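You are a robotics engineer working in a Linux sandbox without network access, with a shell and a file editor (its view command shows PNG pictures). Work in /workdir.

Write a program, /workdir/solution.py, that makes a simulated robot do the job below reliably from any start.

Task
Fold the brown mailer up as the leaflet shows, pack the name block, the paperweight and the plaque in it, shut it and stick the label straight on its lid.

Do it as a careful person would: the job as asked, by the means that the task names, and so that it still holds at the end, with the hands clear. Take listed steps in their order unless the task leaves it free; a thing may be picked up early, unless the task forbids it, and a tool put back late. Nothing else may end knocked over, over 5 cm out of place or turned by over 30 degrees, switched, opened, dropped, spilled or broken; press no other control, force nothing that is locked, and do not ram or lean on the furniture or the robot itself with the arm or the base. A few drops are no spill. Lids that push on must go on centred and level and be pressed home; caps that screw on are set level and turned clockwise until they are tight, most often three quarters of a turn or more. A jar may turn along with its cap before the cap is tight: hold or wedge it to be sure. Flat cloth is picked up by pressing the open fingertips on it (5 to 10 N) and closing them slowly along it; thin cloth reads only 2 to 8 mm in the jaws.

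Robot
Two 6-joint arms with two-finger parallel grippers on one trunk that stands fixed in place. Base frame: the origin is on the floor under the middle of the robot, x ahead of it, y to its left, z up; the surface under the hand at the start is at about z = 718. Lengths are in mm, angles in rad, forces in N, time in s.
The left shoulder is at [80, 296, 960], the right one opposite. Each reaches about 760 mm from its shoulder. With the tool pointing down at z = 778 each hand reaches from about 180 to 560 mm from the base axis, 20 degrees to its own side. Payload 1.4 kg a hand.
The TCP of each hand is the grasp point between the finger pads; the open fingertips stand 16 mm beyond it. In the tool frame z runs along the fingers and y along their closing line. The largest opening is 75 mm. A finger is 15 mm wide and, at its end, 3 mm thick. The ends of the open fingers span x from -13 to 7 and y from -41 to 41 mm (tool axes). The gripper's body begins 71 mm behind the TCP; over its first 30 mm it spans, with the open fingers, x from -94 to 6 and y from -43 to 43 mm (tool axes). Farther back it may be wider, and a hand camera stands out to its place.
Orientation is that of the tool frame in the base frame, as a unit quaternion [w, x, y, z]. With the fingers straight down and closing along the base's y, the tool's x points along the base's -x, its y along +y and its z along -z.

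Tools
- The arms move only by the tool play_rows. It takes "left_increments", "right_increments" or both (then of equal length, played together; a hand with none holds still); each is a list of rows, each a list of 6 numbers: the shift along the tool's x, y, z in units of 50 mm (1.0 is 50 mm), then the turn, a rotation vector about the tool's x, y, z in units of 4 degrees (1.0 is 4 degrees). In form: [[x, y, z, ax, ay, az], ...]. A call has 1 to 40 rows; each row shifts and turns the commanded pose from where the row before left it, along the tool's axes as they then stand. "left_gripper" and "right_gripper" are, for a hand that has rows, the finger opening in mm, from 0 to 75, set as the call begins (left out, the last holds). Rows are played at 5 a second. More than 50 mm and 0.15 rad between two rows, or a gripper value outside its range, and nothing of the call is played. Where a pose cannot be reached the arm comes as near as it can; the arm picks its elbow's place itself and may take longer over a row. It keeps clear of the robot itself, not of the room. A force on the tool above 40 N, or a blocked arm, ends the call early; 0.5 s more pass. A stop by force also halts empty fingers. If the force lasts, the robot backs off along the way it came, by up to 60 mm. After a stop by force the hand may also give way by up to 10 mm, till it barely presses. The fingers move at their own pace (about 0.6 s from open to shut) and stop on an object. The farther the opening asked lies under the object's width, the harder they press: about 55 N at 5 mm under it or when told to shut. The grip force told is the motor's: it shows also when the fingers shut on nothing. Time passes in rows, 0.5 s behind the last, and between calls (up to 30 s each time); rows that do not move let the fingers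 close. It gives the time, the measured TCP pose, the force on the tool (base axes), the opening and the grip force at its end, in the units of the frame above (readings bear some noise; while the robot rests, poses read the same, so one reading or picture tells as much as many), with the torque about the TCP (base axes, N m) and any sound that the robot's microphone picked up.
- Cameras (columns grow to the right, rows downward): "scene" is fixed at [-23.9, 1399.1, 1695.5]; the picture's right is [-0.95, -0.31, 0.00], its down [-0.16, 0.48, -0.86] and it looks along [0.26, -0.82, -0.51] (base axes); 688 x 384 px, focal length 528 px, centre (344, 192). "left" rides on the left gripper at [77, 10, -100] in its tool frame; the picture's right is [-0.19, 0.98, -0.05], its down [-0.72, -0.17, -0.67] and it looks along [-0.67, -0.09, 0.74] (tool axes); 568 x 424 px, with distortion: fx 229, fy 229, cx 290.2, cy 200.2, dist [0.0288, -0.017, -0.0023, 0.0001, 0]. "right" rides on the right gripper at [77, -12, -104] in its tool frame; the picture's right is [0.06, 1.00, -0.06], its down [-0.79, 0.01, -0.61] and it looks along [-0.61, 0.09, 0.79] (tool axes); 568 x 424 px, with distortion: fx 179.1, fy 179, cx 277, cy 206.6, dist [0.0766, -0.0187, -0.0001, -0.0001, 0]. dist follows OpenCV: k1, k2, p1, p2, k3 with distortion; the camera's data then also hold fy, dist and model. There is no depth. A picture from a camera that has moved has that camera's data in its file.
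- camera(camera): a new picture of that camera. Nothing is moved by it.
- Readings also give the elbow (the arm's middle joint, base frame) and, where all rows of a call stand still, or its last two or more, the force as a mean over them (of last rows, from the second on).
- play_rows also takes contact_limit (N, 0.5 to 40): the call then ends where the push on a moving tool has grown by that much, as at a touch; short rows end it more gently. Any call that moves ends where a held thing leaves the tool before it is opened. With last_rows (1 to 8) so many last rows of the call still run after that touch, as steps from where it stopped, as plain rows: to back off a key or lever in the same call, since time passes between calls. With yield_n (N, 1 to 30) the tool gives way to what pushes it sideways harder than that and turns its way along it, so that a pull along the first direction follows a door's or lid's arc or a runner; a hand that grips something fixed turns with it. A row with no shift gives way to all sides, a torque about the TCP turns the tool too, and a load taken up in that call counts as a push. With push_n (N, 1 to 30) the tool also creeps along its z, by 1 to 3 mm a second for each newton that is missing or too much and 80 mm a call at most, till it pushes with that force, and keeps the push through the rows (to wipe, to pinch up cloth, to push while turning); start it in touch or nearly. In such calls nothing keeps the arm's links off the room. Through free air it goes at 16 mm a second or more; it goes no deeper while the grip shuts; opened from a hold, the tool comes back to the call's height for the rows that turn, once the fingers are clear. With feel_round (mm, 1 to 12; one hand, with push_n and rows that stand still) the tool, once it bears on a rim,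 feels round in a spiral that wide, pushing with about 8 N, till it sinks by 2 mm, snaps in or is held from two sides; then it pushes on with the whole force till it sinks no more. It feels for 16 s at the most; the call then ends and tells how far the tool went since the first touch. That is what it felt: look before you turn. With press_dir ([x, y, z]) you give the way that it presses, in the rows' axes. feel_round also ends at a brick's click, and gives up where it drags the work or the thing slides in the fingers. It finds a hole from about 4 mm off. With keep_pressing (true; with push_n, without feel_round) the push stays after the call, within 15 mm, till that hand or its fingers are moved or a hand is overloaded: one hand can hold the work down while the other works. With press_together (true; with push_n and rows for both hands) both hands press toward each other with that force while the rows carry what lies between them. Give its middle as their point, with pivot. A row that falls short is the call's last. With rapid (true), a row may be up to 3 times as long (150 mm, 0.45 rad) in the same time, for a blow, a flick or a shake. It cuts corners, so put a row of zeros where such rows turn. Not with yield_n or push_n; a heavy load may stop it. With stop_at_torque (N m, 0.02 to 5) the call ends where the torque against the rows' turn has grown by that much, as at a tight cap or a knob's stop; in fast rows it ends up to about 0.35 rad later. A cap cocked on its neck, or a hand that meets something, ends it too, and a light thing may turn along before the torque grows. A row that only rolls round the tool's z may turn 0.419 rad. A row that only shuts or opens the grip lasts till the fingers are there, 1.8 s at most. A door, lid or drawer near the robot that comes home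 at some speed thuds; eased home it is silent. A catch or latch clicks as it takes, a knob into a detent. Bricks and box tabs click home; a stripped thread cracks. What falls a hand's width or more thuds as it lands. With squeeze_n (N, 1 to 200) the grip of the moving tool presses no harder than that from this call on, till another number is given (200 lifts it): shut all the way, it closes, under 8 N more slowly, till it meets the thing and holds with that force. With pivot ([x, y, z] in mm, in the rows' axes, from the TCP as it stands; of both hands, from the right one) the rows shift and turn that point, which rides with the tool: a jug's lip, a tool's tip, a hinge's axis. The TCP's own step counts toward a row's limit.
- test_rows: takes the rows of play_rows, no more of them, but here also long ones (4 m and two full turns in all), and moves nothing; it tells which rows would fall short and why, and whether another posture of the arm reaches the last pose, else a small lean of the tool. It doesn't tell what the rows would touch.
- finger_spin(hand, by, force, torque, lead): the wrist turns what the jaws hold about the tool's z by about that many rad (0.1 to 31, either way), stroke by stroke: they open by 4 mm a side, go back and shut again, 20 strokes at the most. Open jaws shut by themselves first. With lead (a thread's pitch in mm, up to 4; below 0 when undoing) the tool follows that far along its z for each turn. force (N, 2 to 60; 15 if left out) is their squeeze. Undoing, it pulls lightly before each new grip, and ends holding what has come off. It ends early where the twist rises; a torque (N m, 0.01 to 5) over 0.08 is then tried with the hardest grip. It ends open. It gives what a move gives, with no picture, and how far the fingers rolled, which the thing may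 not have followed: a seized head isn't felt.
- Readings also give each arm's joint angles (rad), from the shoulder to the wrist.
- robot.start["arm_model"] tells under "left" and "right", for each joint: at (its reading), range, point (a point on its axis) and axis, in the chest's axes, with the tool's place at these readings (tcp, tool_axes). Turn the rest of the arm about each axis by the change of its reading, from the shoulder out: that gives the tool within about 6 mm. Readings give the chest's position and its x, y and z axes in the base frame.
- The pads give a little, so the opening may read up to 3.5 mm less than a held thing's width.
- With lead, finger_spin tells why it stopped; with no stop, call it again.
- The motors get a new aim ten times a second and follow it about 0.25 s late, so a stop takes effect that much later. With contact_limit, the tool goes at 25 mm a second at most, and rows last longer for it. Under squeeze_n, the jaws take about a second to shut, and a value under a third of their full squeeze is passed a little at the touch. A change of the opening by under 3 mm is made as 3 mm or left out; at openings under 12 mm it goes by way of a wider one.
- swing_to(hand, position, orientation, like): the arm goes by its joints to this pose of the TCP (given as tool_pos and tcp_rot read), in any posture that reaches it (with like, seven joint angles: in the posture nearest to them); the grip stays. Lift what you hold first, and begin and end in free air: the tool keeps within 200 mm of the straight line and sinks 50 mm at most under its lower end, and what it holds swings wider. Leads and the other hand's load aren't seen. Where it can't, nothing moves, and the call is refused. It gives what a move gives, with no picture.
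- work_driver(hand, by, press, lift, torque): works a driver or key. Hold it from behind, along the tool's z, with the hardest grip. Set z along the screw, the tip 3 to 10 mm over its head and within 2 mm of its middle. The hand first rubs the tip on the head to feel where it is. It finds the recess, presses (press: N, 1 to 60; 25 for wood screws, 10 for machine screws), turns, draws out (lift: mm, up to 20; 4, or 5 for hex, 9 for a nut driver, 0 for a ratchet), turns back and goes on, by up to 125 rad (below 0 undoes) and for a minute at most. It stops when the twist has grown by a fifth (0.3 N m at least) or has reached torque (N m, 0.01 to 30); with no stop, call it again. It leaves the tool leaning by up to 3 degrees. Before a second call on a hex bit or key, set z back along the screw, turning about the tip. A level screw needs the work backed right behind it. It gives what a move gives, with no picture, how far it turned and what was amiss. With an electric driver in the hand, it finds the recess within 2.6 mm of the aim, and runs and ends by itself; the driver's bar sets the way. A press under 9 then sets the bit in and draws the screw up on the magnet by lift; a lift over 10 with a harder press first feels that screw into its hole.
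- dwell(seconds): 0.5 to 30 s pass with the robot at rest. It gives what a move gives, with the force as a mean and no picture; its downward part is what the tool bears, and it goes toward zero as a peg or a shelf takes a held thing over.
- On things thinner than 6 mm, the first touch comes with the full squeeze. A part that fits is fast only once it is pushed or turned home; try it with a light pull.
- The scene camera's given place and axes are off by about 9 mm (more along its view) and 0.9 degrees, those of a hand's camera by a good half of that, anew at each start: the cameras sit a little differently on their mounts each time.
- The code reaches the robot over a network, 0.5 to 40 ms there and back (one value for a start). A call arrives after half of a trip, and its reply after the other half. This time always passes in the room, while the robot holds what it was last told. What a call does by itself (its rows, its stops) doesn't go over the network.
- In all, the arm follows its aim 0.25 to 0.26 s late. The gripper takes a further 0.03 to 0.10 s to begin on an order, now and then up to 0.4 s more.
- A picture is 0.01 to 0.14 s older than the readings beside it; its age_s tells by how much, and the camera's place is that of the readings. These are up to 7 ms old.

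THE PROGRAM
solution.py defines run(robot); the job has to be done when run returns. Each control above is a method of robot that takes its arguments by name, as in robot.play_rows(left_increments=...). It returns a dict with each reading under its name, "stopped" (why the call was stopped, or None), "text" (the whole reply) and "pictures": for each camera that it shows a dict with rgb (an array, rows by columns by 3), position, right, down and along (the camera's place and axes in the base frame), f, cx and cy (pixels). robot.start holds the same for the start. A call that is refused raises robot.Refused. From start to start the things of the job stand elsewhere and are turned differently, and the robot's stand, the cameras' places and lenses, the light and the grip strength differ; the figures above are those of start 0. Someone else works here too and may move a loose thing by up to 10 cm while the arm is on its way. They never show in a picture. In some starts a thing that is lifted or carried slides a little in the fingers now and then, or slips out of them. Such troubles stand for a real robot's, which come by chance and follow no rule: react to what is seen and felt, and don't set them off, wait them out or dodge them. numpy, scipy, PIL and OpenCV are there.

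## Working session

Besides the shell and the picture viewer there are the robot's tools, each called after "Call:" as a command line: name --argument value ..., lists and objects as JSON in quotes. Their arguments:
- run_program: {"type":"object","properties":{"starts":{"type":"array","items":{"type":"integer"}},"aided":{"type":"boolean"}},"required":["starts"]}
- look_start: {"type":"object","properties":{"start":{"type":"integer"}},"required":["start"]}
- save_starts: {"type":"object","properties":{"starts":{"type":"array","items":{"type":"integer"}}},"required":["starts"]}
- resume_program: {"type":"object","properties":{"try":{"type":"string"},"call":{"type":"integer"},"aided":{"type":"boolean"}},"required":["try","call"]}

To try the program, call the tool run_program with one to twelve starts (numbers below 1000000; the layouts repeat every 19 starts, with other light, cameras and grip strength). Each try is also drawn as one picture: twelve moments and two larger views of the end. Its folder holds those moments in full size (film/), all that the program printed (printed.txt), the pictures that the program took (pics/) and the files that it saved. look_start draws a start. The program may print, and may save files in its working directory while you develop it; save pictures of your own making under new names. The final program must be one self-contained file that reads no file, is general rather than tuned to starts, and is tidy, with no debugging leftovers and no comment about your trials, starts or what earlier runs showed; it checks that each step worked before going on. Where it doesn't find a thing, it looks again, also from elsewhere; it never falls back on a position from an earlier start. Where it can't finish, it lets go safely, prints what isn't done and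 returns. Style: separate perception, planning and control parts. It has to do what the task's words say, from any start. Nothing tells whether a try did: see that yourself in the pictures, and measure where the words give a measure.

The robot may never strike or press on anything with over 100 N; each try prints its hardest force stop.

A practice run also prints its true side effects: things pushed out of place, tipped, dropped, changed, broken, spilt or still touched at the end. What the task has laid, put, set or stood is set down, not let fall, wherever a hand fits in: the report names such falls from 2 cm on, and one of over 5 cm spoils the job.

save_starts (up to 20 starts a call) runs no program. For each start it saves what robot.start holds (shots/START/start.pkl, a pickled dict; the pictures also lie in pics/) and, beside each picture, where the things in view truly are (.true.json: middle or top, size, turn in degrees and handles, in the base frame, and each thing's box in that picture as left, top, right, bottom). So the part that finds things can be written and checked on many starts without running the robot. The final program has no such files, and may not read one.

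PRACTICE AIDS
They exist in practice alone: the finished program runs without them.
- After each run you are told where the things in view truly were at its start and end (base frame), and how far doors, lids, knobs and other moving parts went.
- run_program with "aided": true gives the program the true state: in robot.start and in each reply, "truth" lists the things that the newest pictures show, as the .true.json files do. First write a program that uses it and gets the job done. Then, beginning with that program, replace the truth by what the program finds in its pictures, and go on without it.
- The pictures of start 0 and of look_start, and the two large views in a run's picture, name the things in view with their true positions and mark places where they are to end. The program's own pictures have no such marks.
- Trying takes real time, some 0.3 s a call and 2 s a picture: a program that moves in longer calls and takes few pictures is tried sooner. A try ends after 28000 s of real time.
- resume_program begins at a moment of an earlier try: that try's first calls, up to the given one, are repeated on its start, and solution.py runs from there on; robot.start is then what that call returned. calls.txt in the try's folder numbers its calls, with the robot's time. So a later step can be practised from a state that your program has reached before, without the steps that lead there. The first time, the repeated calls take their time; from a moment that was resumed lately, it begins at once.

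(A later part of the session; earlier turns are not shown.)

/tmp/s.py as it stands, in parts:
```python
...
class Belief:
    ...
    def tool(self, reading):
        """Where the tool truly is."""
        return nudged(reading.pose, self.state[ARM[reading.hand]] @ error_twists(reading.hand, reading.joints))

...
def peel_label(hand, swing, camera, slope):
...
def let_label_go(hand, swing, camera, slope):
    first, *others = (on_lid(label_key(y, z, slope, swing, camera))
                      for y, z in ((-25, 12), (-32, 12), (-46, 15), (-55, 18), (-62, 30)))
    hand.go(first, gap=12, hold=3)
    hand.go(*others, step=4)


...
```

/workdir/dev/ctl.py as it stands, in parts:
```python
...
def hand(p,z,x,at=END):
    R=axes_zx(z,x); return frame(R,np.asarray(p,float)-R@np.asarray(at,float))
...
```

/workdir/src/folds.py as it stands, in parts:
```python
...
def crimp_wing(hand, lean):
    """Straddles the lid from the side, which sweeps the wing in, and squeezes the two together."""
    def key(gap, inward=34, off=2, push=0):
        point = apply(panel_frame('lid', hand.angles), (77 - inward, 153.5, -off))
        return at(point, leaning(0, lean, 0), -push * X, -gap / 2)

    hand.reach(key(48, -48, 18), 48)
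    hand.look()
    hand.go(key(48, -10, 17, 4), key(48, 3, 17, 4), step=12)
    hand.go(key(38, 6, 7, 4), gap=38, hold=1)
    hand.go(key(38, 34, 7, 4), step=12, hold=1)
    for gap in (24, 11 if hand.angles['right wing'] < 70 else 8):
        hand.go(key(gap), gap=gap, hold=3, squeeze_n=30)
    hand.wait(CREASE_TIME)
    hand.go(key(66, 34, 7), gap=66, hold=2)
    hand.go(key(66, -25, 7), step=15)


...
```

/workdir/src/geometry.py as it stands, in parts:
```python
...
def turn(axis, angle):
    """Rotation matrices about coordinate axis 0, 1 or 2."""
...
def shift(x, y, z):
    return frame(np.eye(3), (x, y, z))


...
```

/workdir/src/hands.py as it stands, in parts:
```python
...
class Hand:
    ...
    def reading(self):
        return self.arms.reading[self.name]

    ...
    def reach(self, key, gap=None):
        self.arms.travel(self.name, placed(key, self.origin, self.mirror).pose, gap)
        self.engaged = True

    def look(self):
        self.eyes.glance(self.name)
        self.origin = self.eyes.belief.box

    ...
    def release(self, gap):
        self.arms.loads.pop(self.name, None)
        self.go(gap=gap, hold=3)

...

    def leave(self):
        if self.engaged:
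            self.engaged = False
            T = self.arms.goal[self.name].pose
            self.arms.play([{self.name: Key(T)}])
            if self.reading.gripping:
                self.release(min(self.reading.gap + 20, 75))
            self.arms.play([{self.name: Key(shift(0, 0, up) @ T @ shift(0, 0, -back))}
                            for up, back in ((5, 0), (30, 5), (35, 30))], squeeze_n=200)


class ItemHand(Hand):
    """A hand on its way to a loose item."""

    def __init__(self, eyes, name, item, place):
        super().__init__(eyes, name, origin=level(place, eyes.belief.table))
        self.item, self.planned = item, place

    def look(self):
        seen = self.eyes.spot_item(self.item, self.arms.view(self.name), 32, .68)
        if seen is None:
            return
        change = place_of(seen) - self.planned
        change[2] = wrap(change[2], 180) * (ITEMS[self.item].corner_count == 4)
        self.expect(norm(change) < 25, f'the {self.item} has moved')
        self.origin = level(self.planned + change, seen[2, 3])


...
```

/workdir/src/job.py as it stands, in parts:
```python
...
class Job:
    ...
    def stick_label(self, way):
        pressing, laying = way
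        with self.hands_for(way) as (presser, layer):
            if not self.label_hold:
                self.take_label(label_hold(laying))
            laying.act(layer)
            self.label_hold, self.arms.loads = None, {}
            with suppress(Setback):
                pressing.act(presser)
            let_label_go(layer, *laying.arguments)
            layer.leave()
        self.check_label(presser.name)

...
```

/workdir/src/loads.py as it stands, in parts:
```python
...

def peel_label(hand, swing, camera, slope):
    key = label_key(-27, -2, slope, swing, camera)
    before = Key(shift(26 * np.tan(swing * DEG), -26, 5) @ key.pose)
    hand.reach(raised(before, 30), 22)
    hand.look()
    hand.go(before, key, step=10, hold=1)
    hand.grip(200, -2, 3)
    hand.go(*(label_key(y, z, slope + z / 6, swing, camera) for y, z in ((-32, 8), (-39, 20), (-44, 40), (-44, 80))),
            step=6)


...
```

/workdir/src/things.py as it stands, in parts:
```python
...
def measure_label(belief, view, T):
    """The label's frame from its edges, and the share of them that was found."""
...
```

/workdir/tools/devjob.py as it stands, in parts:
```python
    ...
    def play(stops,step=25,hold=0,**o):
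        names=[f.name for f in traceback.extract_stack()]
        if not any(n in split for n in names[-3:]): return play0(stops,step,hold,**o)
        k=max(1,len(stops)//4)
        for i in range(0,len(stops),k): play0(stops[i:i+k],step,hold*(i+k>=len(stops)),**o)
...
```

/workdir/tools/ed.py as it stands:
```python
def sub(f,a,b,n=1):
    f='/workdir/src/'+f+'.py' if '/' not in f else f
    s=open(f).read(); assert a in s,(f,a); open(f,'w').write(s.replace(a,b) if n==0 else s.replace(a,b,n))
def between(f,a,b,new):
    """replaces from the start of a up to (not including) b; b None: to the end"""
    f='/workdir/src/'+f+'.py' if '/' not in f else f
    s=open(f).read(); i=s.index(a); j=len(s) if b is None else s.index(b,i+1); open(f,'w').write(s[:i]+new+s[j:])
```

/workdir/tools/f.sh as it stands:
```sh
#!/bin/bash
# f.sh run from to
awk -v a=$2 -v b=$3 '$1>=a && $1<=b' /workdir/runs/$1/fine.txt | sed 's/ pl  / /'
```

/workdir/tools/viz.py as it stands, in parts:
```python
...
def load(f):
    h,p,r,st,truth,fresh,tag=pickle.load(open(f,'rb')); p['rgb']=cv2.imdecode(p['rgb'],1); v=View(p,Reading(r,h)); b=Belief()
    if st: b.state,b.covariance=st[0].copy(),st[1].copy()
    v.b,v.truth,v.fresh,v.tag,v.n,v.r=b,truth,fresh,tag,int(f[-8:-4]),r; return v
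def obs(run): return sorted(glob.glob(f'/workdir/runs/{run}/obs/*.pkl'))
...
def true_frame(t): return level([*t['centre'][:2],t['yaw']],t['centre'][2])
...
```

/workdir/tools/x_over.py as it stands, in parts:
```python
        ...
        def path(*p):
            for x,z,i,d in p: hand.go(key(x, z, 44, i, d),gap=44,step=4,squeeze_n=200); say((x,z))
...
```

```bash
cd /workdir && for r in runs/128_start*; do echo $r; grep -E "^!!|^>" $r/log.txt | cut -c1-130; tail -1 $r/log.txt | sed 's/ \. / /g; s/\] .*t8[0-9] /] /' | cut -c1-400; done
```

```text
runs/128_start76
!! 90 the mailer is stuck @ advance:68 move_mailer:103 drag:216 expect:244
> 188 the left forearm leant on something, up to 7 N
> 190 the left forearm leant on something, up to 5 N
> 474 stopped in row 3 (left hand): the force on the tool passed its limit at 40 N (the readings are from after the stop); the com
> 479 stopped in row 1 (left hand): the force on the tool passed its limit at 42 N (the readings are from after the stop); the com
> 481 heard: click, click
> 524 heard: click, click
> 783 stopped in row 4 (left hand): the held thing left the tool; the commanded pose is now the measured one
> 849 stopped in row 10 (left hand): the held thing left the tool; the commanded pose is now the measured one
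END 1 m m !90 the mailer is stuck 2 m 3 4 m 5 6 7 8 9 10 11 12 13 14 15 16 17 m 18 19 20 21 22 DONE [363,80,-92] ri92 lfe90 lbe90 lw92 lo90 lt94 li85 nam[-16,22,11,0,0] pla[-19,-17,10,-2,0] pap[44,-4,10,45,0] lab[22,3,55,-1,3] n944 sim2182 real2385
runs/128_start78
> 98 stopped in row 6 (left hand): the held thing left the tool; the commanded pose is now the measured one
!! 100 a move ended early (stopped in row 6 (left hand): the held t @ carry:150 set_down:37 reach:178 travel:135
> 572 stopped in row 2 (left hand): the force on the tool passed its limit at 40 N (the readings are from after the stop); the com
> 578 heard: click, click
> 619 heard: click, click
> 620 stopped in row 2 (right hand): the force on the tool passed its limit at 40 N (the readings are from after the stop); the co
!! 659 the fingers missed their hold @ carry:147 pick_up:28 grip:198 expect:244
> 716 stopped in row 5 (left hand): the held thing left the tool; the commanded pose is now the measured one
!! 718 a move ended early (stopped in row 5 (left hand): the held t @ carry:150 set_down:37 reach:178 travel:135
> 1069 stopped in row 1 (right hand): the force on the tool passed its limit at 50 N (the readings are from after the stop); the c
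!! 1069 a move ended early (stopped in row 1 (right hand): the force @ stick_label:168 take_label:180 peel_label:58 grip:197
> 1088 stopped in row 1 (right hand): the force on the tool passed its limit at 52 N (the readings are from after the stop); the c
!! 1088 a move ended early (stopped in row 1 (right hand): the force @ stick_label:168 take_label:180 peel_label:58 grip:197
> 1107 stopped in row 1 (right hand): the force on the tool passed its limit at 53 N (the readings are from after the stop); the c
!! 1107 a move ended early (stopped in row 1 (right hand): the force @ stick_label:168 take_label:180 peel_label:58 grip:197
!! 1119 could not stick the label on: a move ended early (stopped in @ work_at:53
END 1 2 m !100 a move ended early (stopped in row 6 (le m m 3 m 4 m 5 6 m 7 8 m 9 m 10 11 12 !659 the fingers missed their hold 13 !718 a move ended early (stopped in row 5 (le 14 15 m 16 m 17 m 18 19 20 21 !1069 a move ended early (stopped in row 1 (ri !1088 a move ended early (stopped in row 1 (ri !1107 a move ended early (stopped in row 1 (ri !1119 could not stick the label on: a move end STOP 
runs/128_start79
> 108 the right forearm leant on something, up to 6 N
> 110 the right forearm leant on something, up to 13 N
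> 111 the right forearm leant on something, up to 13 N
> 112 the right forearm leant on something, up to 12 N
> 113 the right forearm leant on something, up to 12 N
> 114 the right forearm leant on something, up to 12 N
> 431 stopped in row 3 (left hand): the force on the tool passed its limit at 40 N (the readings are from after the stop); the com
> 436 heard: click, click
> 479 heard: click, click
!! 515 the fingers missed their hold @ carry:147 pick_up:28 grip:198 expect:244
> 943 stopped in row 4 (left hand): the held thing left the tool; the commanded pose is now the measured one
END 1 2 3 4 m m 5 6 7 8 9 10 11 12 !515 the fingers missed their hold 13 14 15 16 17 m 18 17 18 19 20 21 22 DONE [433,45,-63] rfe90 rbe90 rw94 ro90 rt90 ri89 lfe90 lbe90 lw100 lo90 lt94 li85 nam[-12,30,10,179,0] pla[-19,-22,9,0,0] pap[47,-5,9,-59,0] lab[20,2,54,0,3] n1038 sim2398 real2558
runs/128_start80
> 161 the right forearm leant on something, up to 6 N
> 162 the right forearm leant on something, up to 5 N
> 164 the right forearm leant on something, up to 8 N
> 166 the right forearm leant on something, up to 12 N
> 167 the right forearm leant on something, up to 12 N
> 168 the right forearm leant on something, up to 11 N
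> 169 the right forearm leant on something, up to 12 N
> 170 the right forearm leant on something, up to 12 N
> 513 heard: click, click
> 556 heard: click, click
> 915 left hand out of reach, approached as far as the arm can: row 5 (row 5: the arm would meet the other arm; short by 7.0 mm an
!! 917 a move ended early (out of reach) @ stick_label:174 leave:253
!! 936 there is no label on the feeder @ locate_label:147
!! 954 there is no label on the feeder @ locate_label:147
!! 965 could not stick the label on: there is no label on the feede @ work_at:53
END 1 m 2 3 4 m m 5 6 m 7 8 9 10 11 12 13 14 15 16 17 m 18 19 20 21 !917 a move ended early (out of reach) !936 there is no label on the feeder !954 there is no label on the feeder !965 could not stick the label on: there is n STOP could not stick the label on: there is no label on the feeder; a move ended early (out of reach) [364,-40,-81] rfe90 rbe90 rw100 ro90 rt90 ri89 lfe90 lbe90 lw96 lo90 lt
runs/128_start81
> 128 the left forearm leant on something, up to 6 N
> 130 the left forearm leant on something, up to 5 N
> 131 the left forearm leant on something, up to 6 N
> 132 the left forearm leant on something, up to 5 N
> 133 the left forearm leant on something, up to 5 N
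> 134 the left forearm leant on something, up to 5 N
> 449 stopped in row 3 (left hand): the force on the tool passed its limit at 40 N (the readings are from after the stop); the com
> 454 heard: click, click
> 497 heard: click, click
> 497 stopped in row 2 (right hand): the force on the tool passed its limit at 40 N (the readings are from after the stop); the co
END 1 2 m 3 4 m m 5 6 7 8 9 10 11 12 13 14 15 16 17 m 18 19 20 21 22 DONE [403,-14,-70] ri91 lfe90 lbe90 lw100 lo90 lt91 li88 nam[-21,27,11,1,0] pla[-20,-8,10,1,0] pap[40,-3,10,-34,0] lab[20,1,55,-1,3] n913 sim2104 real2277
runs/128_start84
> 430 stopped in row 4 (left hand): the force on the tool passed its limit at 40 N (the readings are from after the stop); the com
> 435 heard: click, click
> 478 heard: click, click
> 478 stopped in row 2 (right hand): the force on the tool passed its limit at 40 N (the readings are from after the stop); the co
> 804 stopped in row 10 (left hand): the held thing left the tool; the commanded pose is now the measured one
END 1 2 3 4 m m 5 6 7 8 9 10 11 12 13 14 15 16 17 m 18 19 20 21 22 DONE [382,-37,-71] li91 nam[-16,22,10,-1,0] pla[-20,-22,9,0,0] pap[45,-6,9,-165,0] lab[19,2,54,0,3] n898 sim2021 real2167
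```

```bash
cd /workdir && grep -A12 "STEP 21" runs/128_start78/log.txt | cut -c1-200; tools/f.sh 128_start78 1060 1071 | cut -c1-110; echo; tools/f.sh 128_start79 104 116 | cut -c1-130; grep -B1 -A3 "STEP 2 " runs/128_start79/log.txt; ls runs/128_start78/film runs/128_start78/pics | tail -22 | tr '\n' ' '; cat tools/pics.py | head -20
```

```text
STEP 21 stick the label on @ 1062
label 1062 l+1 press_label[] r0 + r+1 lay_label[0, -1, 52] r5.2
label 1064 [-1,-1,3,1]
> 1069 stopped in row 1 (right hand): the force on the tool passed its limit at 50 N (the readings are from after the stop); the commanded pose is now the measured one
!! 1069 a move ended early (stopped in row 1 (right hand): the force @ stick_label:168 take_label:180 peel_label:58 grip:197
= 1081 t2523 [482,105,-60] err[0,3,0,0]
label 1081 l+1 press_label[] r0 + r+1 lay_label[0, -1, 52] r5.2
label 1083 [3,3,-1,1]
> 1088 stopped in row 1 (right hand): the force on the tool passed its limit at 52 N (the readings are from after the stop); the commanded pose is now the measured one
!! 1088 a move ended early (stopped in row 1 (right hand): the force @ stick_label:168 take_label:180 peel_label:58 grip:197
= 1100 t2569 [482,105,-60] err[0,2,0,0]
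label 1100 l+1 press_label[] r0 + r+1 lay_label[0, -1, 52] r5.2
label 1102 [-1,0,-1,1]
1061 r[108,-57,175] d[0,-1,0] F[-1,-8,-2] g75
1063 r[141,-218,131] d[0,2,-1] F[0,5,-1] g75
1065 r[141,-218,131] d[0,2,-1] F[1,4,-1] g22
1066 r[158,-276,108] d[0,0,1] F[0,2,-1] g22
1068 r[151,-252,73] d[0,1,0] F[0,-2,2] g22
1069 r[150,-245,84] d[-1,8,11] F[2,-3,5] g0
1070 sw 
1071 sw 

104 l[-10,230,39] d[-1,-1,2] F[-4,-5,2] g0 b29 l15 t1
105 l[-9,25,115] d[0,0,0] F[3,4,0] g0 b91 l25 t-3
106 l[-8,160,39] d[1,1,2] F[-4,-4,2] g0 b46 l15 t-1
107 l[-9,93,22] d[-1,-1,0] F[4,2,-3] g0
108 l[-9,20,21] d[0,6,1] F[-10,13,18] g0 b146 l-44 rbe-24 lbe-24
109 dw  b149 l-47 rbe-38 lbe-38
110 l[-9,110,45] d[0,1,0] F[-4,-2,2] g0
111 l[-9,229,48] d[0,1,2] F[-4,-5,1] g0
112 l[-9,230,48] d[0,1,2] F[-4,-4,1] g0
113 l[-25,249,96] d[-2,-1,0] F[-1,-1,0] g0
114 r[-4,-40,4] d[2,2,1] F[1,0,0] g0 b107 l-24 rbe-19 lbe-19 y-35
115 r[-6,-53,65] d[1,-2,-1] F[-1,-1,-1] g0 b86
116 sw 
= 85 t193 [435,-39,-28] f26 err[2,-1,0,0]
STEP 2 fold the back wall @ 85
fold 85 l-1 fold_back[30] r2 + r-1 pin[20] r0
glance 88 r err[2,-1,0,0]
glance 93 l err[1,-1,0,0]
943_left.json 943_left.png 949_right.json 949_right.png 967_left.json 967_left.png 969_left.json 969_left.png 972_right.json 972_right.png 974_right.json 974_right.png 978_left.json 978_left.png 992_left.json 992_left.png 994_left.json 994_left.png 997_right.json 997_right.png 999_right.json 999_right.png import sys; sys.path.insert(0,'/workdir/tools')
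from viz import *
run=sys.argv[1]; k=float(sys.argv[2]); ns=sys.argv[3:]
sheet([draw((v:=load(f'/workdir/runs/{run}/obs/{int(n):04d}.pkl')).b,v,k,n) for n in ns],min(len(ns),int(2.4/k)))
```

```bash
cd /workdir && python tools/pics.py 128_start78 1.1 1064 1067; tools/f.sh 128_start78 1085 1088| cut -c1-110; for r in runs/12[78]_start*; do n=$(grep "^label .*press_label" $r/log.txt | head -1 | awk '{print $2}'); [ -n "$n" ] && (echo -n "$r $(grep "^label .*press_label" $r/log.txt | head -1 | sed 's/.*+ //') "; awk -v n=$n '$1>n+5 && $1<n+9' $r/fine.txt | sed 's/ [lr]\[[^]]*\]//;s/^[0-9]* pl//' | cut -c1-44 | tr '\n' '|'; echo); done; grep -n "def fixtures" -B2 -A16 src/things.py; grep -n "label_frame" -A4 src/things.py | head -20
```

```text
1085 r[160,-272,107] d[0,1,1] F[0,2,0] g22
1087 r[151,-248,73] d[0,1,0] F[-1,-2,2] g22
1088 r[148,-244,84] d[-2,5,11] F[0,-3,3] g0
runs/127_start58 r+1 lay_label[0, -1, 42] r4.2   d[0,1,0] F[-1,-2,1] g22|  d[5,8,9] F[-2,-5,9] g0|  d[0,-1,-1] F[1,0,-2] g0|
runs/127_start63 r+1 lay_label[0, -1, 42] r4.2   d[0,0,0] F[-3,0,0] g22|  d[0,7,11] F[1,-9,17] g0|  d[-2,-1,0] F[1,0,-2] g0|
runs/127_start64 r+1 lay_label[0, -1, 42] r4.2   d[0,0,-1] F[-1,-1,2] g22|  d[2,5,9] F[-1,-4,8] g0|  d[1,-1,-1] F[0,0,-3] g0|
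runs/127_start67 r+1 lay_label[20, -1, 42] r6.2   d[2,2,0] F[0,-1,-1] g22|  d[4,6,9] F[-1,-1,7] g0|  d[-1,1,0] F[-1,0,-1] g0|
runs/127_start68 r+1 lay_label[20, -1, 42] r6.2   d[-1,1,0] F[2,0,-2] g22|  d[-1,2,8] F[1,-2,3] g0|
runs/128_start76 r+1 lay_label[0, 1, 42] r4.2   d[-1,0,1] F[1,-2,1] g22|  d[0,2,8] F[-1,-2,4] g0|  d[1,-1,0] F[-2,3,-3] g0|
runs/128_start78 r+1 lay_label[0, -1, 52] r5.2   d[0,1,0] F[0,-2,2] g22|  d[-1,8,11] F[2,-3,5] g0|1070 sw |
runs/128_start79 r+1 lay_label[0, -1, 42] r4.2   d[1,2,0] F[-1,-2,3] g22|  d[1,5,7] F[-1,-3,6] g0|  d[0,-1,-2] F[0,0,-3] g0|
runs/128_start80 l+1 lay_label[0, -1, 42] r4.2   d[0,0,0] F[-3,-1,1] g22|  d[1,2,7] F[-2,-2,3] g0|
runs/128_start81 r+1 lay_label[0, -1, 42] r4.2   d[0,0,-1] F[0,-2,2] g22|  d[1,4,7] F[1,-2,5] g0|  d[0,-1,-3] F[1,0,-2] g0|
runs/128_start84 r+1 lay_label[0, -1, 42] r4.2   d[0,0,0] F[0,-1,2] g22|  d[0,3,7] F[-1,-3,4] g0|  d[-1,-1,-2] F[0,-1,-3] g0|
189-        return (points[..., :2] @ inward.T - dot(self.table, inward)).min(-1)
190-
191:    def fixtures(self, with_feeder=True):
192-        solids = list(TRUNK)
193-        if self.leaflet is not None:
194-            face = level(self.leaflet, self.belief.table) @ LEAFLET_FACE
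195-            solids.append(solid(face, (-225, -170, -150), (225, 170, 10)))
196-        if self.feeder is not None and with_feeder:
197-            foot = level(self.feeder, self.belief.table)
198-            solids += [solid(foot, (-64, -20, -50), (64, 106, FEEDER_HEIGHT)),
199-                       solid(foot, (-34, -44, FEEDER_HEIGHT - 10), (34, 0, FEEDER_HEIGHT))]
200-        return solids
201-
202-    def item_solids(self, but=None):
203-        return [solid(level(place, self.belief.table), ITEMS[name].size * [-.5, -.5, -2], ITEMS[name].size * [.5, .5, 1])
204-                for name, place in self.items.items() if name != but]
205-
206-    def in_mailer(self, name):
207-        return panel_at(*place_of(inv(self.belief.box) @ level(self.items[name], 0))[:2]) == 0
182:    def label_frame(self):
183-        return level(self.feeder, self.belief.table + FEEDER_HEIGHT)
184-
185-    def over_table(self, points):
186-        """How far points lie inside the table's edge."""
```

View /workdir/v/a.png

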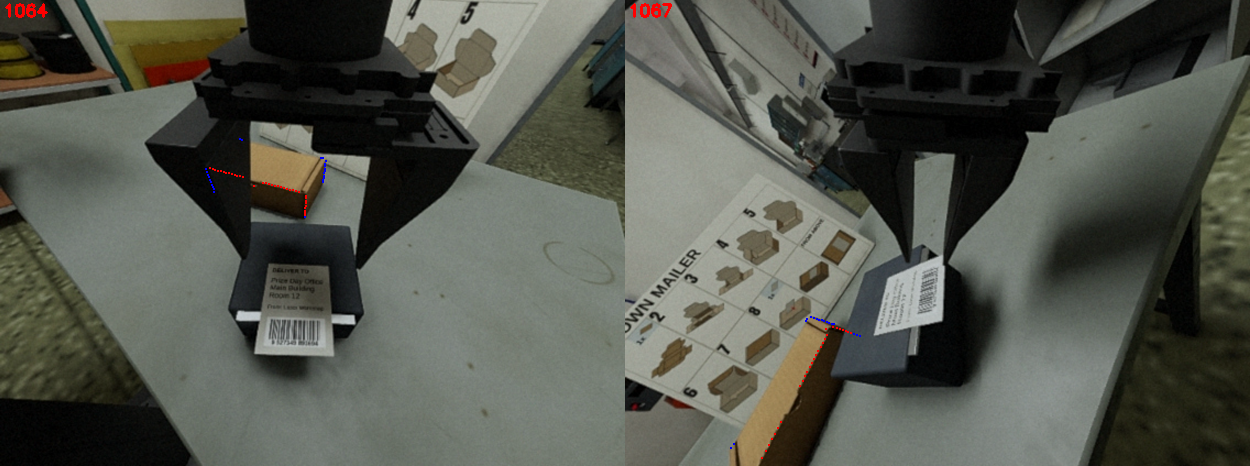

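```bash
cd /workdir && grep -n "def measure_label" -B1 -A22 src/things.py; grep -n "FEEDER_HEIGHT\b" src/*.py | head -2; grep -n "LABEL_SIZE" src/*.py | head -1; cat tools/viz.py | head -40; cat tools/harness.py
```

```text
162-
163:def measure_label(belief, view, T):
164-    """The label's frame from its edges, and the share of them that was found."""
165-    def suits(near, far):
166-        return (abs(warmth(near)) < .3) & (near[..., 2] > far[..., 2] + .3)
167-
168-    camera, edges = belief.camera(view), rim(corners(LABEL_SIZE), 4)
169-    return max((fit_rim(view, camera, T @ shift(x, y, 0), *edges, suits, (10, 10, 4, 1, 1, 10))
170-                for x, y in product((0, -8, 8), (0, -8, 8, -16, 16))), key=lambda fit: fit[1])
171-
172-
173-class Scene:
174-    """What is known of the things round the mailer."""
175-
176-    def __init__(self, belief):
177-        self.belief = belief
178-        self.table = self.leaflet = self.feeder = None
179-        self.items, self.held, self.intent = {}, None, {}
180-
181-    @property
182-    def label_frame(self):
183-        return level(self.feeder, self.belief.table + FEEDER_HEIGHT)
184-
185-    def over_table(self, points):
src/things.py:64:LABEL_SIZE, FEEDER_HEIGHT = np.array([60, 80, 0.]), 75
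src/things.py:65:FEEDER_PATTERN = [(is_bright, grid([-20, 20], [-2, 14, 30], [FEEDER_HEIGHT])),
src/job.py:182:        self.arms.loads[hand] = apply(inv(label_key(-27, 0, 0, *style).pose), corners(LABEL_SIZE))
import sys,pickle,glob,time,json; sys.path.insert(0,'/workdir/src')
from belief import *
np.set_printoptions(precision=1,suppress=True,linewidth=200)
def layout(i):
    T={}
    for f in glob.glob(f'/workdir/shots/{i}/**/*.true.json',recursive=True):
        d=json.load(open(f)); d=d if isinstance(d,list) else d.get('things',d)
        for t in d: T[t['name']]=t
    return T
def draw(b,v,k=1.,text='',all=False):
    im=cv2.resize(v.rgb.astype(np.uint8),None,fx=k,fy=k,interpolation=cv2.INTER_CUBIC)
    e=outline(v,b.camera(v),panel_frames(b.box,b.angles))
    for p,o in zip(e.pixel,e.on_card): 
        x,y=np.round((p+.5)*k-.5).astype(int); im[y:y+2,x:x+2]=(255,0,0) if o else (0,0,255)
    im=np.ascontiguousarray(im[::-1,::-1]); cv2.putText(im,text,(3,16),0,.55,(255,0,0),2); return im
def sheet(ims,cols,name='a'):
    h=max(i.shape[0] for i in ims); w=max(i.shape[1] for i in ims); rows=-(-len(ims)//cols); o=np.zeros((rows*h,cols*w,3),np.uint8)
    for k,i in enumerate(ims): o[k//cols*h:k//cols*h+i.shape[0],k%cols*w:k%cols*w+i.shape[1]]=i
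    cv2.imwrite(f'/workdir/v/{name}.png',o[...,::-1])
def load(f):
    h,p,r,st,truth,fresh,tag=pickle.load(open(f,'rb')); p['rgb']=cv2.imdecode(p['rgb'],1); v=View(p,Reading(r,h)); b=Belief()
    if st: b.state,b.covariance=st[0].copy(),st[1].copy()
    v.b,v.truth,v.fresh,v.tag,v.n,v.r=b,truth,fresh,tag,int(f[-8:-4]),r; return v
def obs(run): return sorted(glob.glob(f'/workdir/runs/{run}/obs/*.pkl'))
SURVEYS=[d.split('/')[-1] for d in sorted(glob.glob('/workdir/runs/08[01]_start*'))]
def true_frame(t): return level([*t['centre'][:2],t['yaw']],t['centre'][2])
def gauge(b,truth): return b.box@inv(true_frame(truth['brown mailer']))
"""development only: logs calls, saves observations"""
import sys,pickle,os,time,json; sys.path.insert(0,'/workdir/src')
import numpy as np,cv2
np.set_printoptions(precision=1,suppress=True,linewidth=200)
SHORT={'front wall':'front','back wall':'back','lid':'lid','tuck flap':'tuck'}
for a in ('left ','right '):
    for u,w in {'front ear':'front ear','back ear':'back ear','lid wing':'wing','outer wall':'outer','wall top':'top','inner wall':'inner'}.items(): SHORT[a+u]=a+w
def tight(o): return ' '.join(o.replace('. ',' ').replace('.]',']').split()).replace('[ ','[').replace(' ]',']').replace('-0 ','0 ')
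class Spy:
    def __init__(s,robot,n=0):
        s.robot=robot; s.start=s.r=robot.start; s.Refused=robot.Refused; s.n=n; s.truth={}; s.fresh={}; s.note(s.r); s.tag=''; s.belief=None; s.f=open('log.txt','w'); os.makedirs('obs',exist_ok=True)
    def log(s,*a): print(tight(' '.join(map(str,a))),file=s.f,flush=True)
    def note(s,r):
        if 'truth' in r: s.fresh={SHORT.get(t['name'][13:],t['name']):t for t in r['truth']}; s.truth.update(s.fresh)
    def __getattr__(s,name):
        def f(**kw):
            s.n+=1; r=getattr(s.robot,name)(**kw); s.note(r)
            if 'clock' in r: s.r={k:v for k,v in r.items() if k not in('pictures','truth','text')}
            for l in r['text'].split('\n'):
                if not l.startswith(('clock','left_','right_','chest','taken','left joints','right joints','stops so far')): s.log('>',s.n,l[:200])
            if name=='camera':
                h=kw['camera']; p=dict(r['pictures'][h]); p['rgb']=cv2.imencode('.jpg',np.asarray(p['rgb']),[cv2.IMWRITE_JPEG_QUALITY,98,cv2.IMWRITE_JPEG_SAMPLING_FACTOR,0x111111])[1]
                b=s.belief and (s.belief.state,s.belief.covariance)
                pickle.dump((h,p,s.r,b,s.truth,list(s.fresh),s.tag),open('obs/%04d.pkl'%s.n,'wb'))
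            elif getattr(s.__dict__.get('after'),'__call__',None): s.after(name,kw)
            return r
        return f
```

```bash
cd /workdir && export OMP_NUM_THREADS=1 && cat > /tmp/t.py <<'EOF'
import sys; sys.path.insert(0,'/workdir/tools')
from viz import *
from things import *
import re
for run in sorted(glob.glob('/workdir/runs/12[78]_start*')):
    m=re.search(r'^label (\d+) .*press_label',open(run+'/log.txt').read(),re.M)
    if not m: continue
    n=int(m[1]); fs=[f for f in obs(run.split('/')[-1]) if n<int(f[-8:-4])<n+8]
    at=sorted(glob.glob(run+'/at*.pkl'))[-1]; D=pickle.load(open(at,'rb'))[5]
    o=''
    for f in fs:
        v=load(f); T0=D['G']@true_frame(v.truth['label']); T,s=measure_label(v.b,v,T0); E=inv(T0)@T
        P=inv(T0)@v.b.tool(v.reading)
        o+=f" {E[:3,3]} {s:.2f} slope{-np.arcsin(P[2,2])/DEG:.0f}"
    print(run[-11:],v.truth['label']['size'],round(T0[2,3]-v.b.table,1),o)
print(v.truth['label'],v.truth['label feeder'])
EOF
python /tmp/t.py
```

```text
127_start58 [60.0, 80.0, 0.0] 74.7  [ 0.4 -3.2  1.9] 0.95 slope90 [ 0.  -3.7  1.9] 0.95 slope47
127_start63 [60.0, 80.0, 0.0] 75.1  [-1.7 -0.9  1.5] 0.97 slope89 [-1.5 -2.   2.3] 1.00 slope55
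127_start64 [60.0, 80.0, 0.0] 75.7  [1.7 0.9 2.1] 0.97 slope90 [-0.9 -0.8  2.1] 0.95 slope37
127_start67 [60.0, 80.0, 0.0] 75.6  [0.1 2.1 2.7] 0.95 slope90 [0.3 1.3 3. ] 0.84 slope43
127_start68 [60.0, 80.0, 0.0] 75.2  [1.1 3.5 1.4] 0.97 slope90 [1.7 3.8 3.3] 0.93 slope25
128_start76 [60.0, 80.0, 0.0] 75.5  [0.3 0.6 1.7] 1.00 slope74 [-2.1 -3.6  0.7] 0.89 slope27
128_start78 [60.0, 80.0, 0.0] 75.1  [0.5 2.6 1.4] 0.95 slope89 [0.9 1.1 1. ] 0.96 slope47
128_start79 [60.0, 80.0, 0.0] 75.3  [ 0.7 -1.8  2.5] 0.95 slope90 [ 0.5 -4.8  1.9] 0.95 slope27
128_start80 [60.0, 80.0, 0.0] 75.8  [ 1.1 -3.8  0.3] 1.00 slope45 [ 1.7 -5.6  1.1] 0.95 slope27
128_start81 [60.0, 80.0, 0.0] 75.0  [-0.5 -3.2  1.5] 0.99 slope75 [-0.2 -4.6  1. ] 0.95 slope27
128_start84 [60.0, 80.0, 0.0] 75.4  [-0.3 -0.7  1.5] 0.99 slope74 [ 1.2 -3.   2. ] 0.96 slope27
{'name': 'label', 'centre': [549.0, -261.0, 800.0], 'size': [60.0, 80.0, 0.0], 'yaw': -78.0, 'tilt': 0, 'foot_top_z': [799.0, 800.0]} {'name': 'label feeder', 'centre': [591.0, -252.0, 762.0], 'size': [120.0, 118.0, 75.0], 'yaw': -78.0, 'tilt': 0, 'foot_top_z': [724.0, 799.0]}
```

```bash
cd /workdir && sed -n '/STEP 18/,/STEP 19/p' runs/128_start79/log.txt | cut -c1-100 | grep -v "^glance"; n=$(grep "STEP 18" runs/128_start79/log.txt | head -1 | awk '{print $NF}'); tools/f.sh 128_start79 $((n+8)) $((n+19)) | cut -c1-110; for s in 76 81; do n=$(grep "STEP 18" runs/128_start$s/log.txt | head -1 | awk '{print $NF}'); tools/f.sh 128_start$s $((n+9)) $((n+15)) | cut -c1-110; done
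```

```text
STEP 18 crimp the left wing @ 801
fold 801 l-1 crimp_wing[65] r0 + r+1 grip_wall[9] r0
= 835 t1951 [419,40,-61] l-15 ri89 lw32 err[2,1,-1,0]
STEP 17 bend the left wing @ 835
fold 835 l-1 bend_wing[50] r0 + r+1 grip_wall[9] r1
= 868 t2020 [419,41,-61] lw55 err[3,1,0,0]
STEP 18 crimp the left wing @ 868
fold 868 l-1 crimp_wing[65] r0 + r+1 grip_wall[9] r1
= 902 t2093 [424,41,-62] l-12 lw100 err[2,0,0,0]
STEP 19 bend the tuck flap @ 902
809 l[-122,61,91] d[0,-1,-1] F[-1,-2,2] g48
811 l[-67,61,98] d[5,3,6] F[-3,-1,1] g48 l-25 lw57
812 l[-69,56,98] d[2,5,3] F[-1,1,-3] g38 l-20 lw49 x417
813 l[-49,54,100] d[3,7,5] F[-2,-1,3] g38 l-11 x422 y38 yaw-63
814 l[-52,54,97] d[-1,4,0] F[1,3,-1] g24 l-7 lw33
815 l[-53,58,96] d[-1,2,-1] F[-1,-2,1] g10 lw17
816 dw 
817 l[-51,35,95] d[0,2,0] F[0,1,-2] g66 l-10 lw32
818 l[-110,31,94] d[0,0,-1] F[2,1,-2] g66
819 l[-110,31,94] d[0,0,-1] F[1,2,-1] g66
820 l[-135,28,141] d[0,-2,-2] F[1,1,-2] g66 b91
779 l[-71,48,100] d[5,-2,3] F[-3,2,-1] g48 l-12 lw104
780 l[-69,45,101] d[4,0,3] F[-3,3,-1] g38 l-9 lw108
781 l[-64,41,99] d[-6,13,1] F[-14,2,3] g38/2 l-6 lw117 x365 y74 yaw-97
782 l[-66,43,99] d[-7,13,0] F[-10,1,5] g26/2 l-4 lw125
783 l[-65,51,98] d[-7,10,-1] F[-3,1,0] g11/2 l-1 lw160 yaw-95
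784 sw  l0
756 l[-70,54,101] d[5,-1,6] F[-3,-2,2] g48 l-17 lw107
757 l[-69,52,102] d[3,1,5] F[-1,3,-2] g38/2 l-14 lw111
758 l[-44,47,102] d[4,0,5] F[-6,-2,2] g38/2 l-8 lw142 x399 y-14 yaw-71
759 l[-46,48,100] d[1,-1,2] F[-2,-1,1] g24 l-5 lw152
760 l[-47,53,100] d[1,-3,1] F[-2,-3,2] g11 lw169
761 dw 
```

```bash
cd /workdir && cat > /tmp/e.py <<'EOF'
import sys; sys.path.insert(0,'/workdir/tools')
from ed import *
sub('folds',"""    hand.reach(key(48, -48, 18), 48)
    hand.look()
    hand.go(key(48, -10, 17, 4), key(48, 3, 17, 4), step=12)
""","""    hand.reach(key(44, -48, 21), 44)
    hand.look()
    hand.go(key(44, -20, 21, 3), key(44, -5, 21, 4), key(44, 3, 16, 4), step=12)
""")
between('hands',"    def leave(self):","class ItemHand",'''    def leave(self):
        """Stops pressing, lets go and draws back, each as far as it can be done."""
        if not self.engaged:
            return
        self.engaged, T = False, self.arms.goal[self.name].pose
        with suppress(Setback):
            self.arms.play([{self.name: Key(T)}])
        with suppress(Setback):
            if self.reading.gripping:
                self.release(min(self.reading.gap + 20, 75))
        with suppress(Setback):
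            self.arms.play([{self.name: Key(shift(0, 0, up) @ T @ shift(0, 0, -back))}
                            for up, back in ((5, 0), (30, 5), (35, 30))], squeeze_n=200)


''')
sub('loads',"""    hand.go(before, key, step=10, hold=1)
""","""    hand.go(before, key, Key(shift(*15 * np.sin(slope * DEG) * turn(0, -slope * DEG) @ Z) @ key.pose), step=8, hold=1)
""")
sub('loads',"""def peel_label(hand, swing, camera, slope):
""",'''def peel_label(hand, swing, camera, slope):
    """Raises the label's free end to the slope of the fingers, pinches it, and draws it off."""
''')
sub('job',"""            let_label_go(layer, *laying.arguments)
""","""            with suppress(Setback):
                let_label_go(layer, *laying.arguments)
""")
EOF
python /tmp/e.py; grep -B3 -A14 "^!! 100" runs/128_start78/log.txt | cut -c1-110;  grep -B5 -A12 "^!! 718" runs/128_start78/log.txt | cut -c1-110; tools/f.sh 128_start80 912 917 | cut -c1-110; grep "^> 915" runs/128_start80/log.txt
```

```text
spot 90 paperweight True [311,386,54] e[-2,0,0]
spot 92 paperweight True [313,386,34] e[0,0,0]
> 98 stopped in row 6 (left hand): the held thing left the tool; the commanded pose is now the measured one
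!! 100 a move ended early (stopped in row 6 (left hand): the held t @ carry:150 set_down:37 reach:178 travel:1
= 112 t276 [346,165,-51] err[0,1,0,0]
move 112 l+1 pin[19, 64] r7 [176,0] [360,140,-10] 14/14
spot 115 paperweight True [336,410,49] e[1,1,0]
carry 115 paperweight l [336,410,49] > [375,700,160]
spot 117 paperweight True [333,411,29] e[-1,1,0]
spot 119 paperweight True [334,411,38] e[-1,1,0]
put 133 pap[-407,351,7,2,0]
= 144 t348 [346,165,-51] err[0,1,0,0]
move 144 l+1 pin[19, 64] r7 [176,0] [340,160,-10] 14/14
glance 148 l err[1,1,0,0]
= 166 t402 [340,161,-16] err[2,1,0,0]
fold 166 l-1 fold_back[30] r2 + r-1 pin[20] r0
glance 169 r err[2,1,0,0]
glance 174 l err[2,1,1,0]
spot 706 paperweight True [376,704,6] e[0,2,0]
carry 706 paperweight l [376,704,6] > [477,143,-80]
spot 708 paperweight True [375,702,-4] e[-1,0,0]
spot 710 paperweight True [370,702,37] e[-6,0,0]
> 716 stopped in row 5 (left hand): the held thing left the tool; the commanded pose is now the measured one
!! 718 a move ended early (stopped in row 5 (left hand): the held t @ carry:150 set_down:37 reach:178 travel:1
= 730 t1742 [470,143,-79] err[-1,2,0,0]
spot 733 paperweight True [399,679,28] e[0,2,0]
carry 733 paperweight l [399,679,28] > [478,143,-80]
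spot 735 paperweight True [399,679,12] e[0,3,0]
spot 737 paperweight True [399,680,15] e[0,3,0]
put 751 pap[39,-1,10,-82,0]
= 762 t1809 [464,141,-80] err[-2,3,0,0]
STEP 14 pack the plaque @ 762
spot 765 plaque True [312,564,-3] e[-5,-1,2]
carry 765 plaque l [312,564,-3] > [472,142,-80]
spot 767 plaque True [316,568,-5] e[-1,3,0]
spot 769 plaque True [315,569,175] e[-2,4,0]
912 l[20,-23,68] d[0,3,2] F[3,0,-2] g12
913 l[20,-63,84] d[0,0,-1] F[0,1,-2] g12
914 l[20,-63,84] d[0,0,-1] F[1,0,-1] g12
915 l[20,-80,134] d[-1,6,-5] F[1,1,-2] g12
916 r[19,22,58] d[0,0,0] F[1,2,7] g0
917 r[39,15,113] d[5,-7,-6] F[-1,1,-1] g0
> 915 left hand out of reach, approached as far as the arm can: row 5 (row 5: the arm would meet the other arm; short by 7.0 mm and 0.0 rad)
```

```bash
cd /workdir && tools/f.sh 128_start78 95 100 | cut -c1-110; tools/f.sh 128_start78 713 718 | cut -c1-110;  tools/f.sh 128_start78 740 744 | cut -c1-110; grep -l "set_down:.* reach" runs/1[0-2][0-9]_start*/log.txt
```

```text
95 l[-198,105,2] d[-1,-1,1] F[0,2,-3] g70
96 l[-198,106,3] d[-1,0,2] F[1,2,1] g40/56
97 l[-198,105,26] d[-1,0,0] F[0,1,-4] g40/56
98 l[-212,171,29] d[194,-177,3] F[0,0,0] g0
99 l[-212,171,29] d[0,0,0] F[1,1,1] g0
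100 l[-211,170,94] d[0,-1,0] F[0,0,-1] g0
713 l[-570,-5,4] d[1,0,-1] F[0,0,-1] g70
714 l[-570,-4,7] d[0,0,1] F[4,-2,-2] g40/56
715 l[-568,-6,27] d[2,-1,-3] F[1,0,-4] g40/56
716 l[-504,44,61] d[-546,56,-12] F[-1,1,0] g0
717 l[-504,44,62] d[0,0,0] F[-1,1,-1] g0
718 l[-505,35,125] d[0,-1,0] F[3,-3,-2] g0
740 l[-543,20,3] d[0,0,0] F[3,-4,1] g70
741 l[-542,20,3] d[1,0,0] F[-2,4,1] g40/56
742 l[-541,19,24] d[2,-2,-3] F[1,-1,-3] g40/56
743 l[40,-15,72] d[-2,-3,-1] F[-2,-3,-1] g40/56
744 l[40,-2,24] d[-1,-1,-1] F[-4,-4,-1] g40/56
runs/128_start78/log.txt
```

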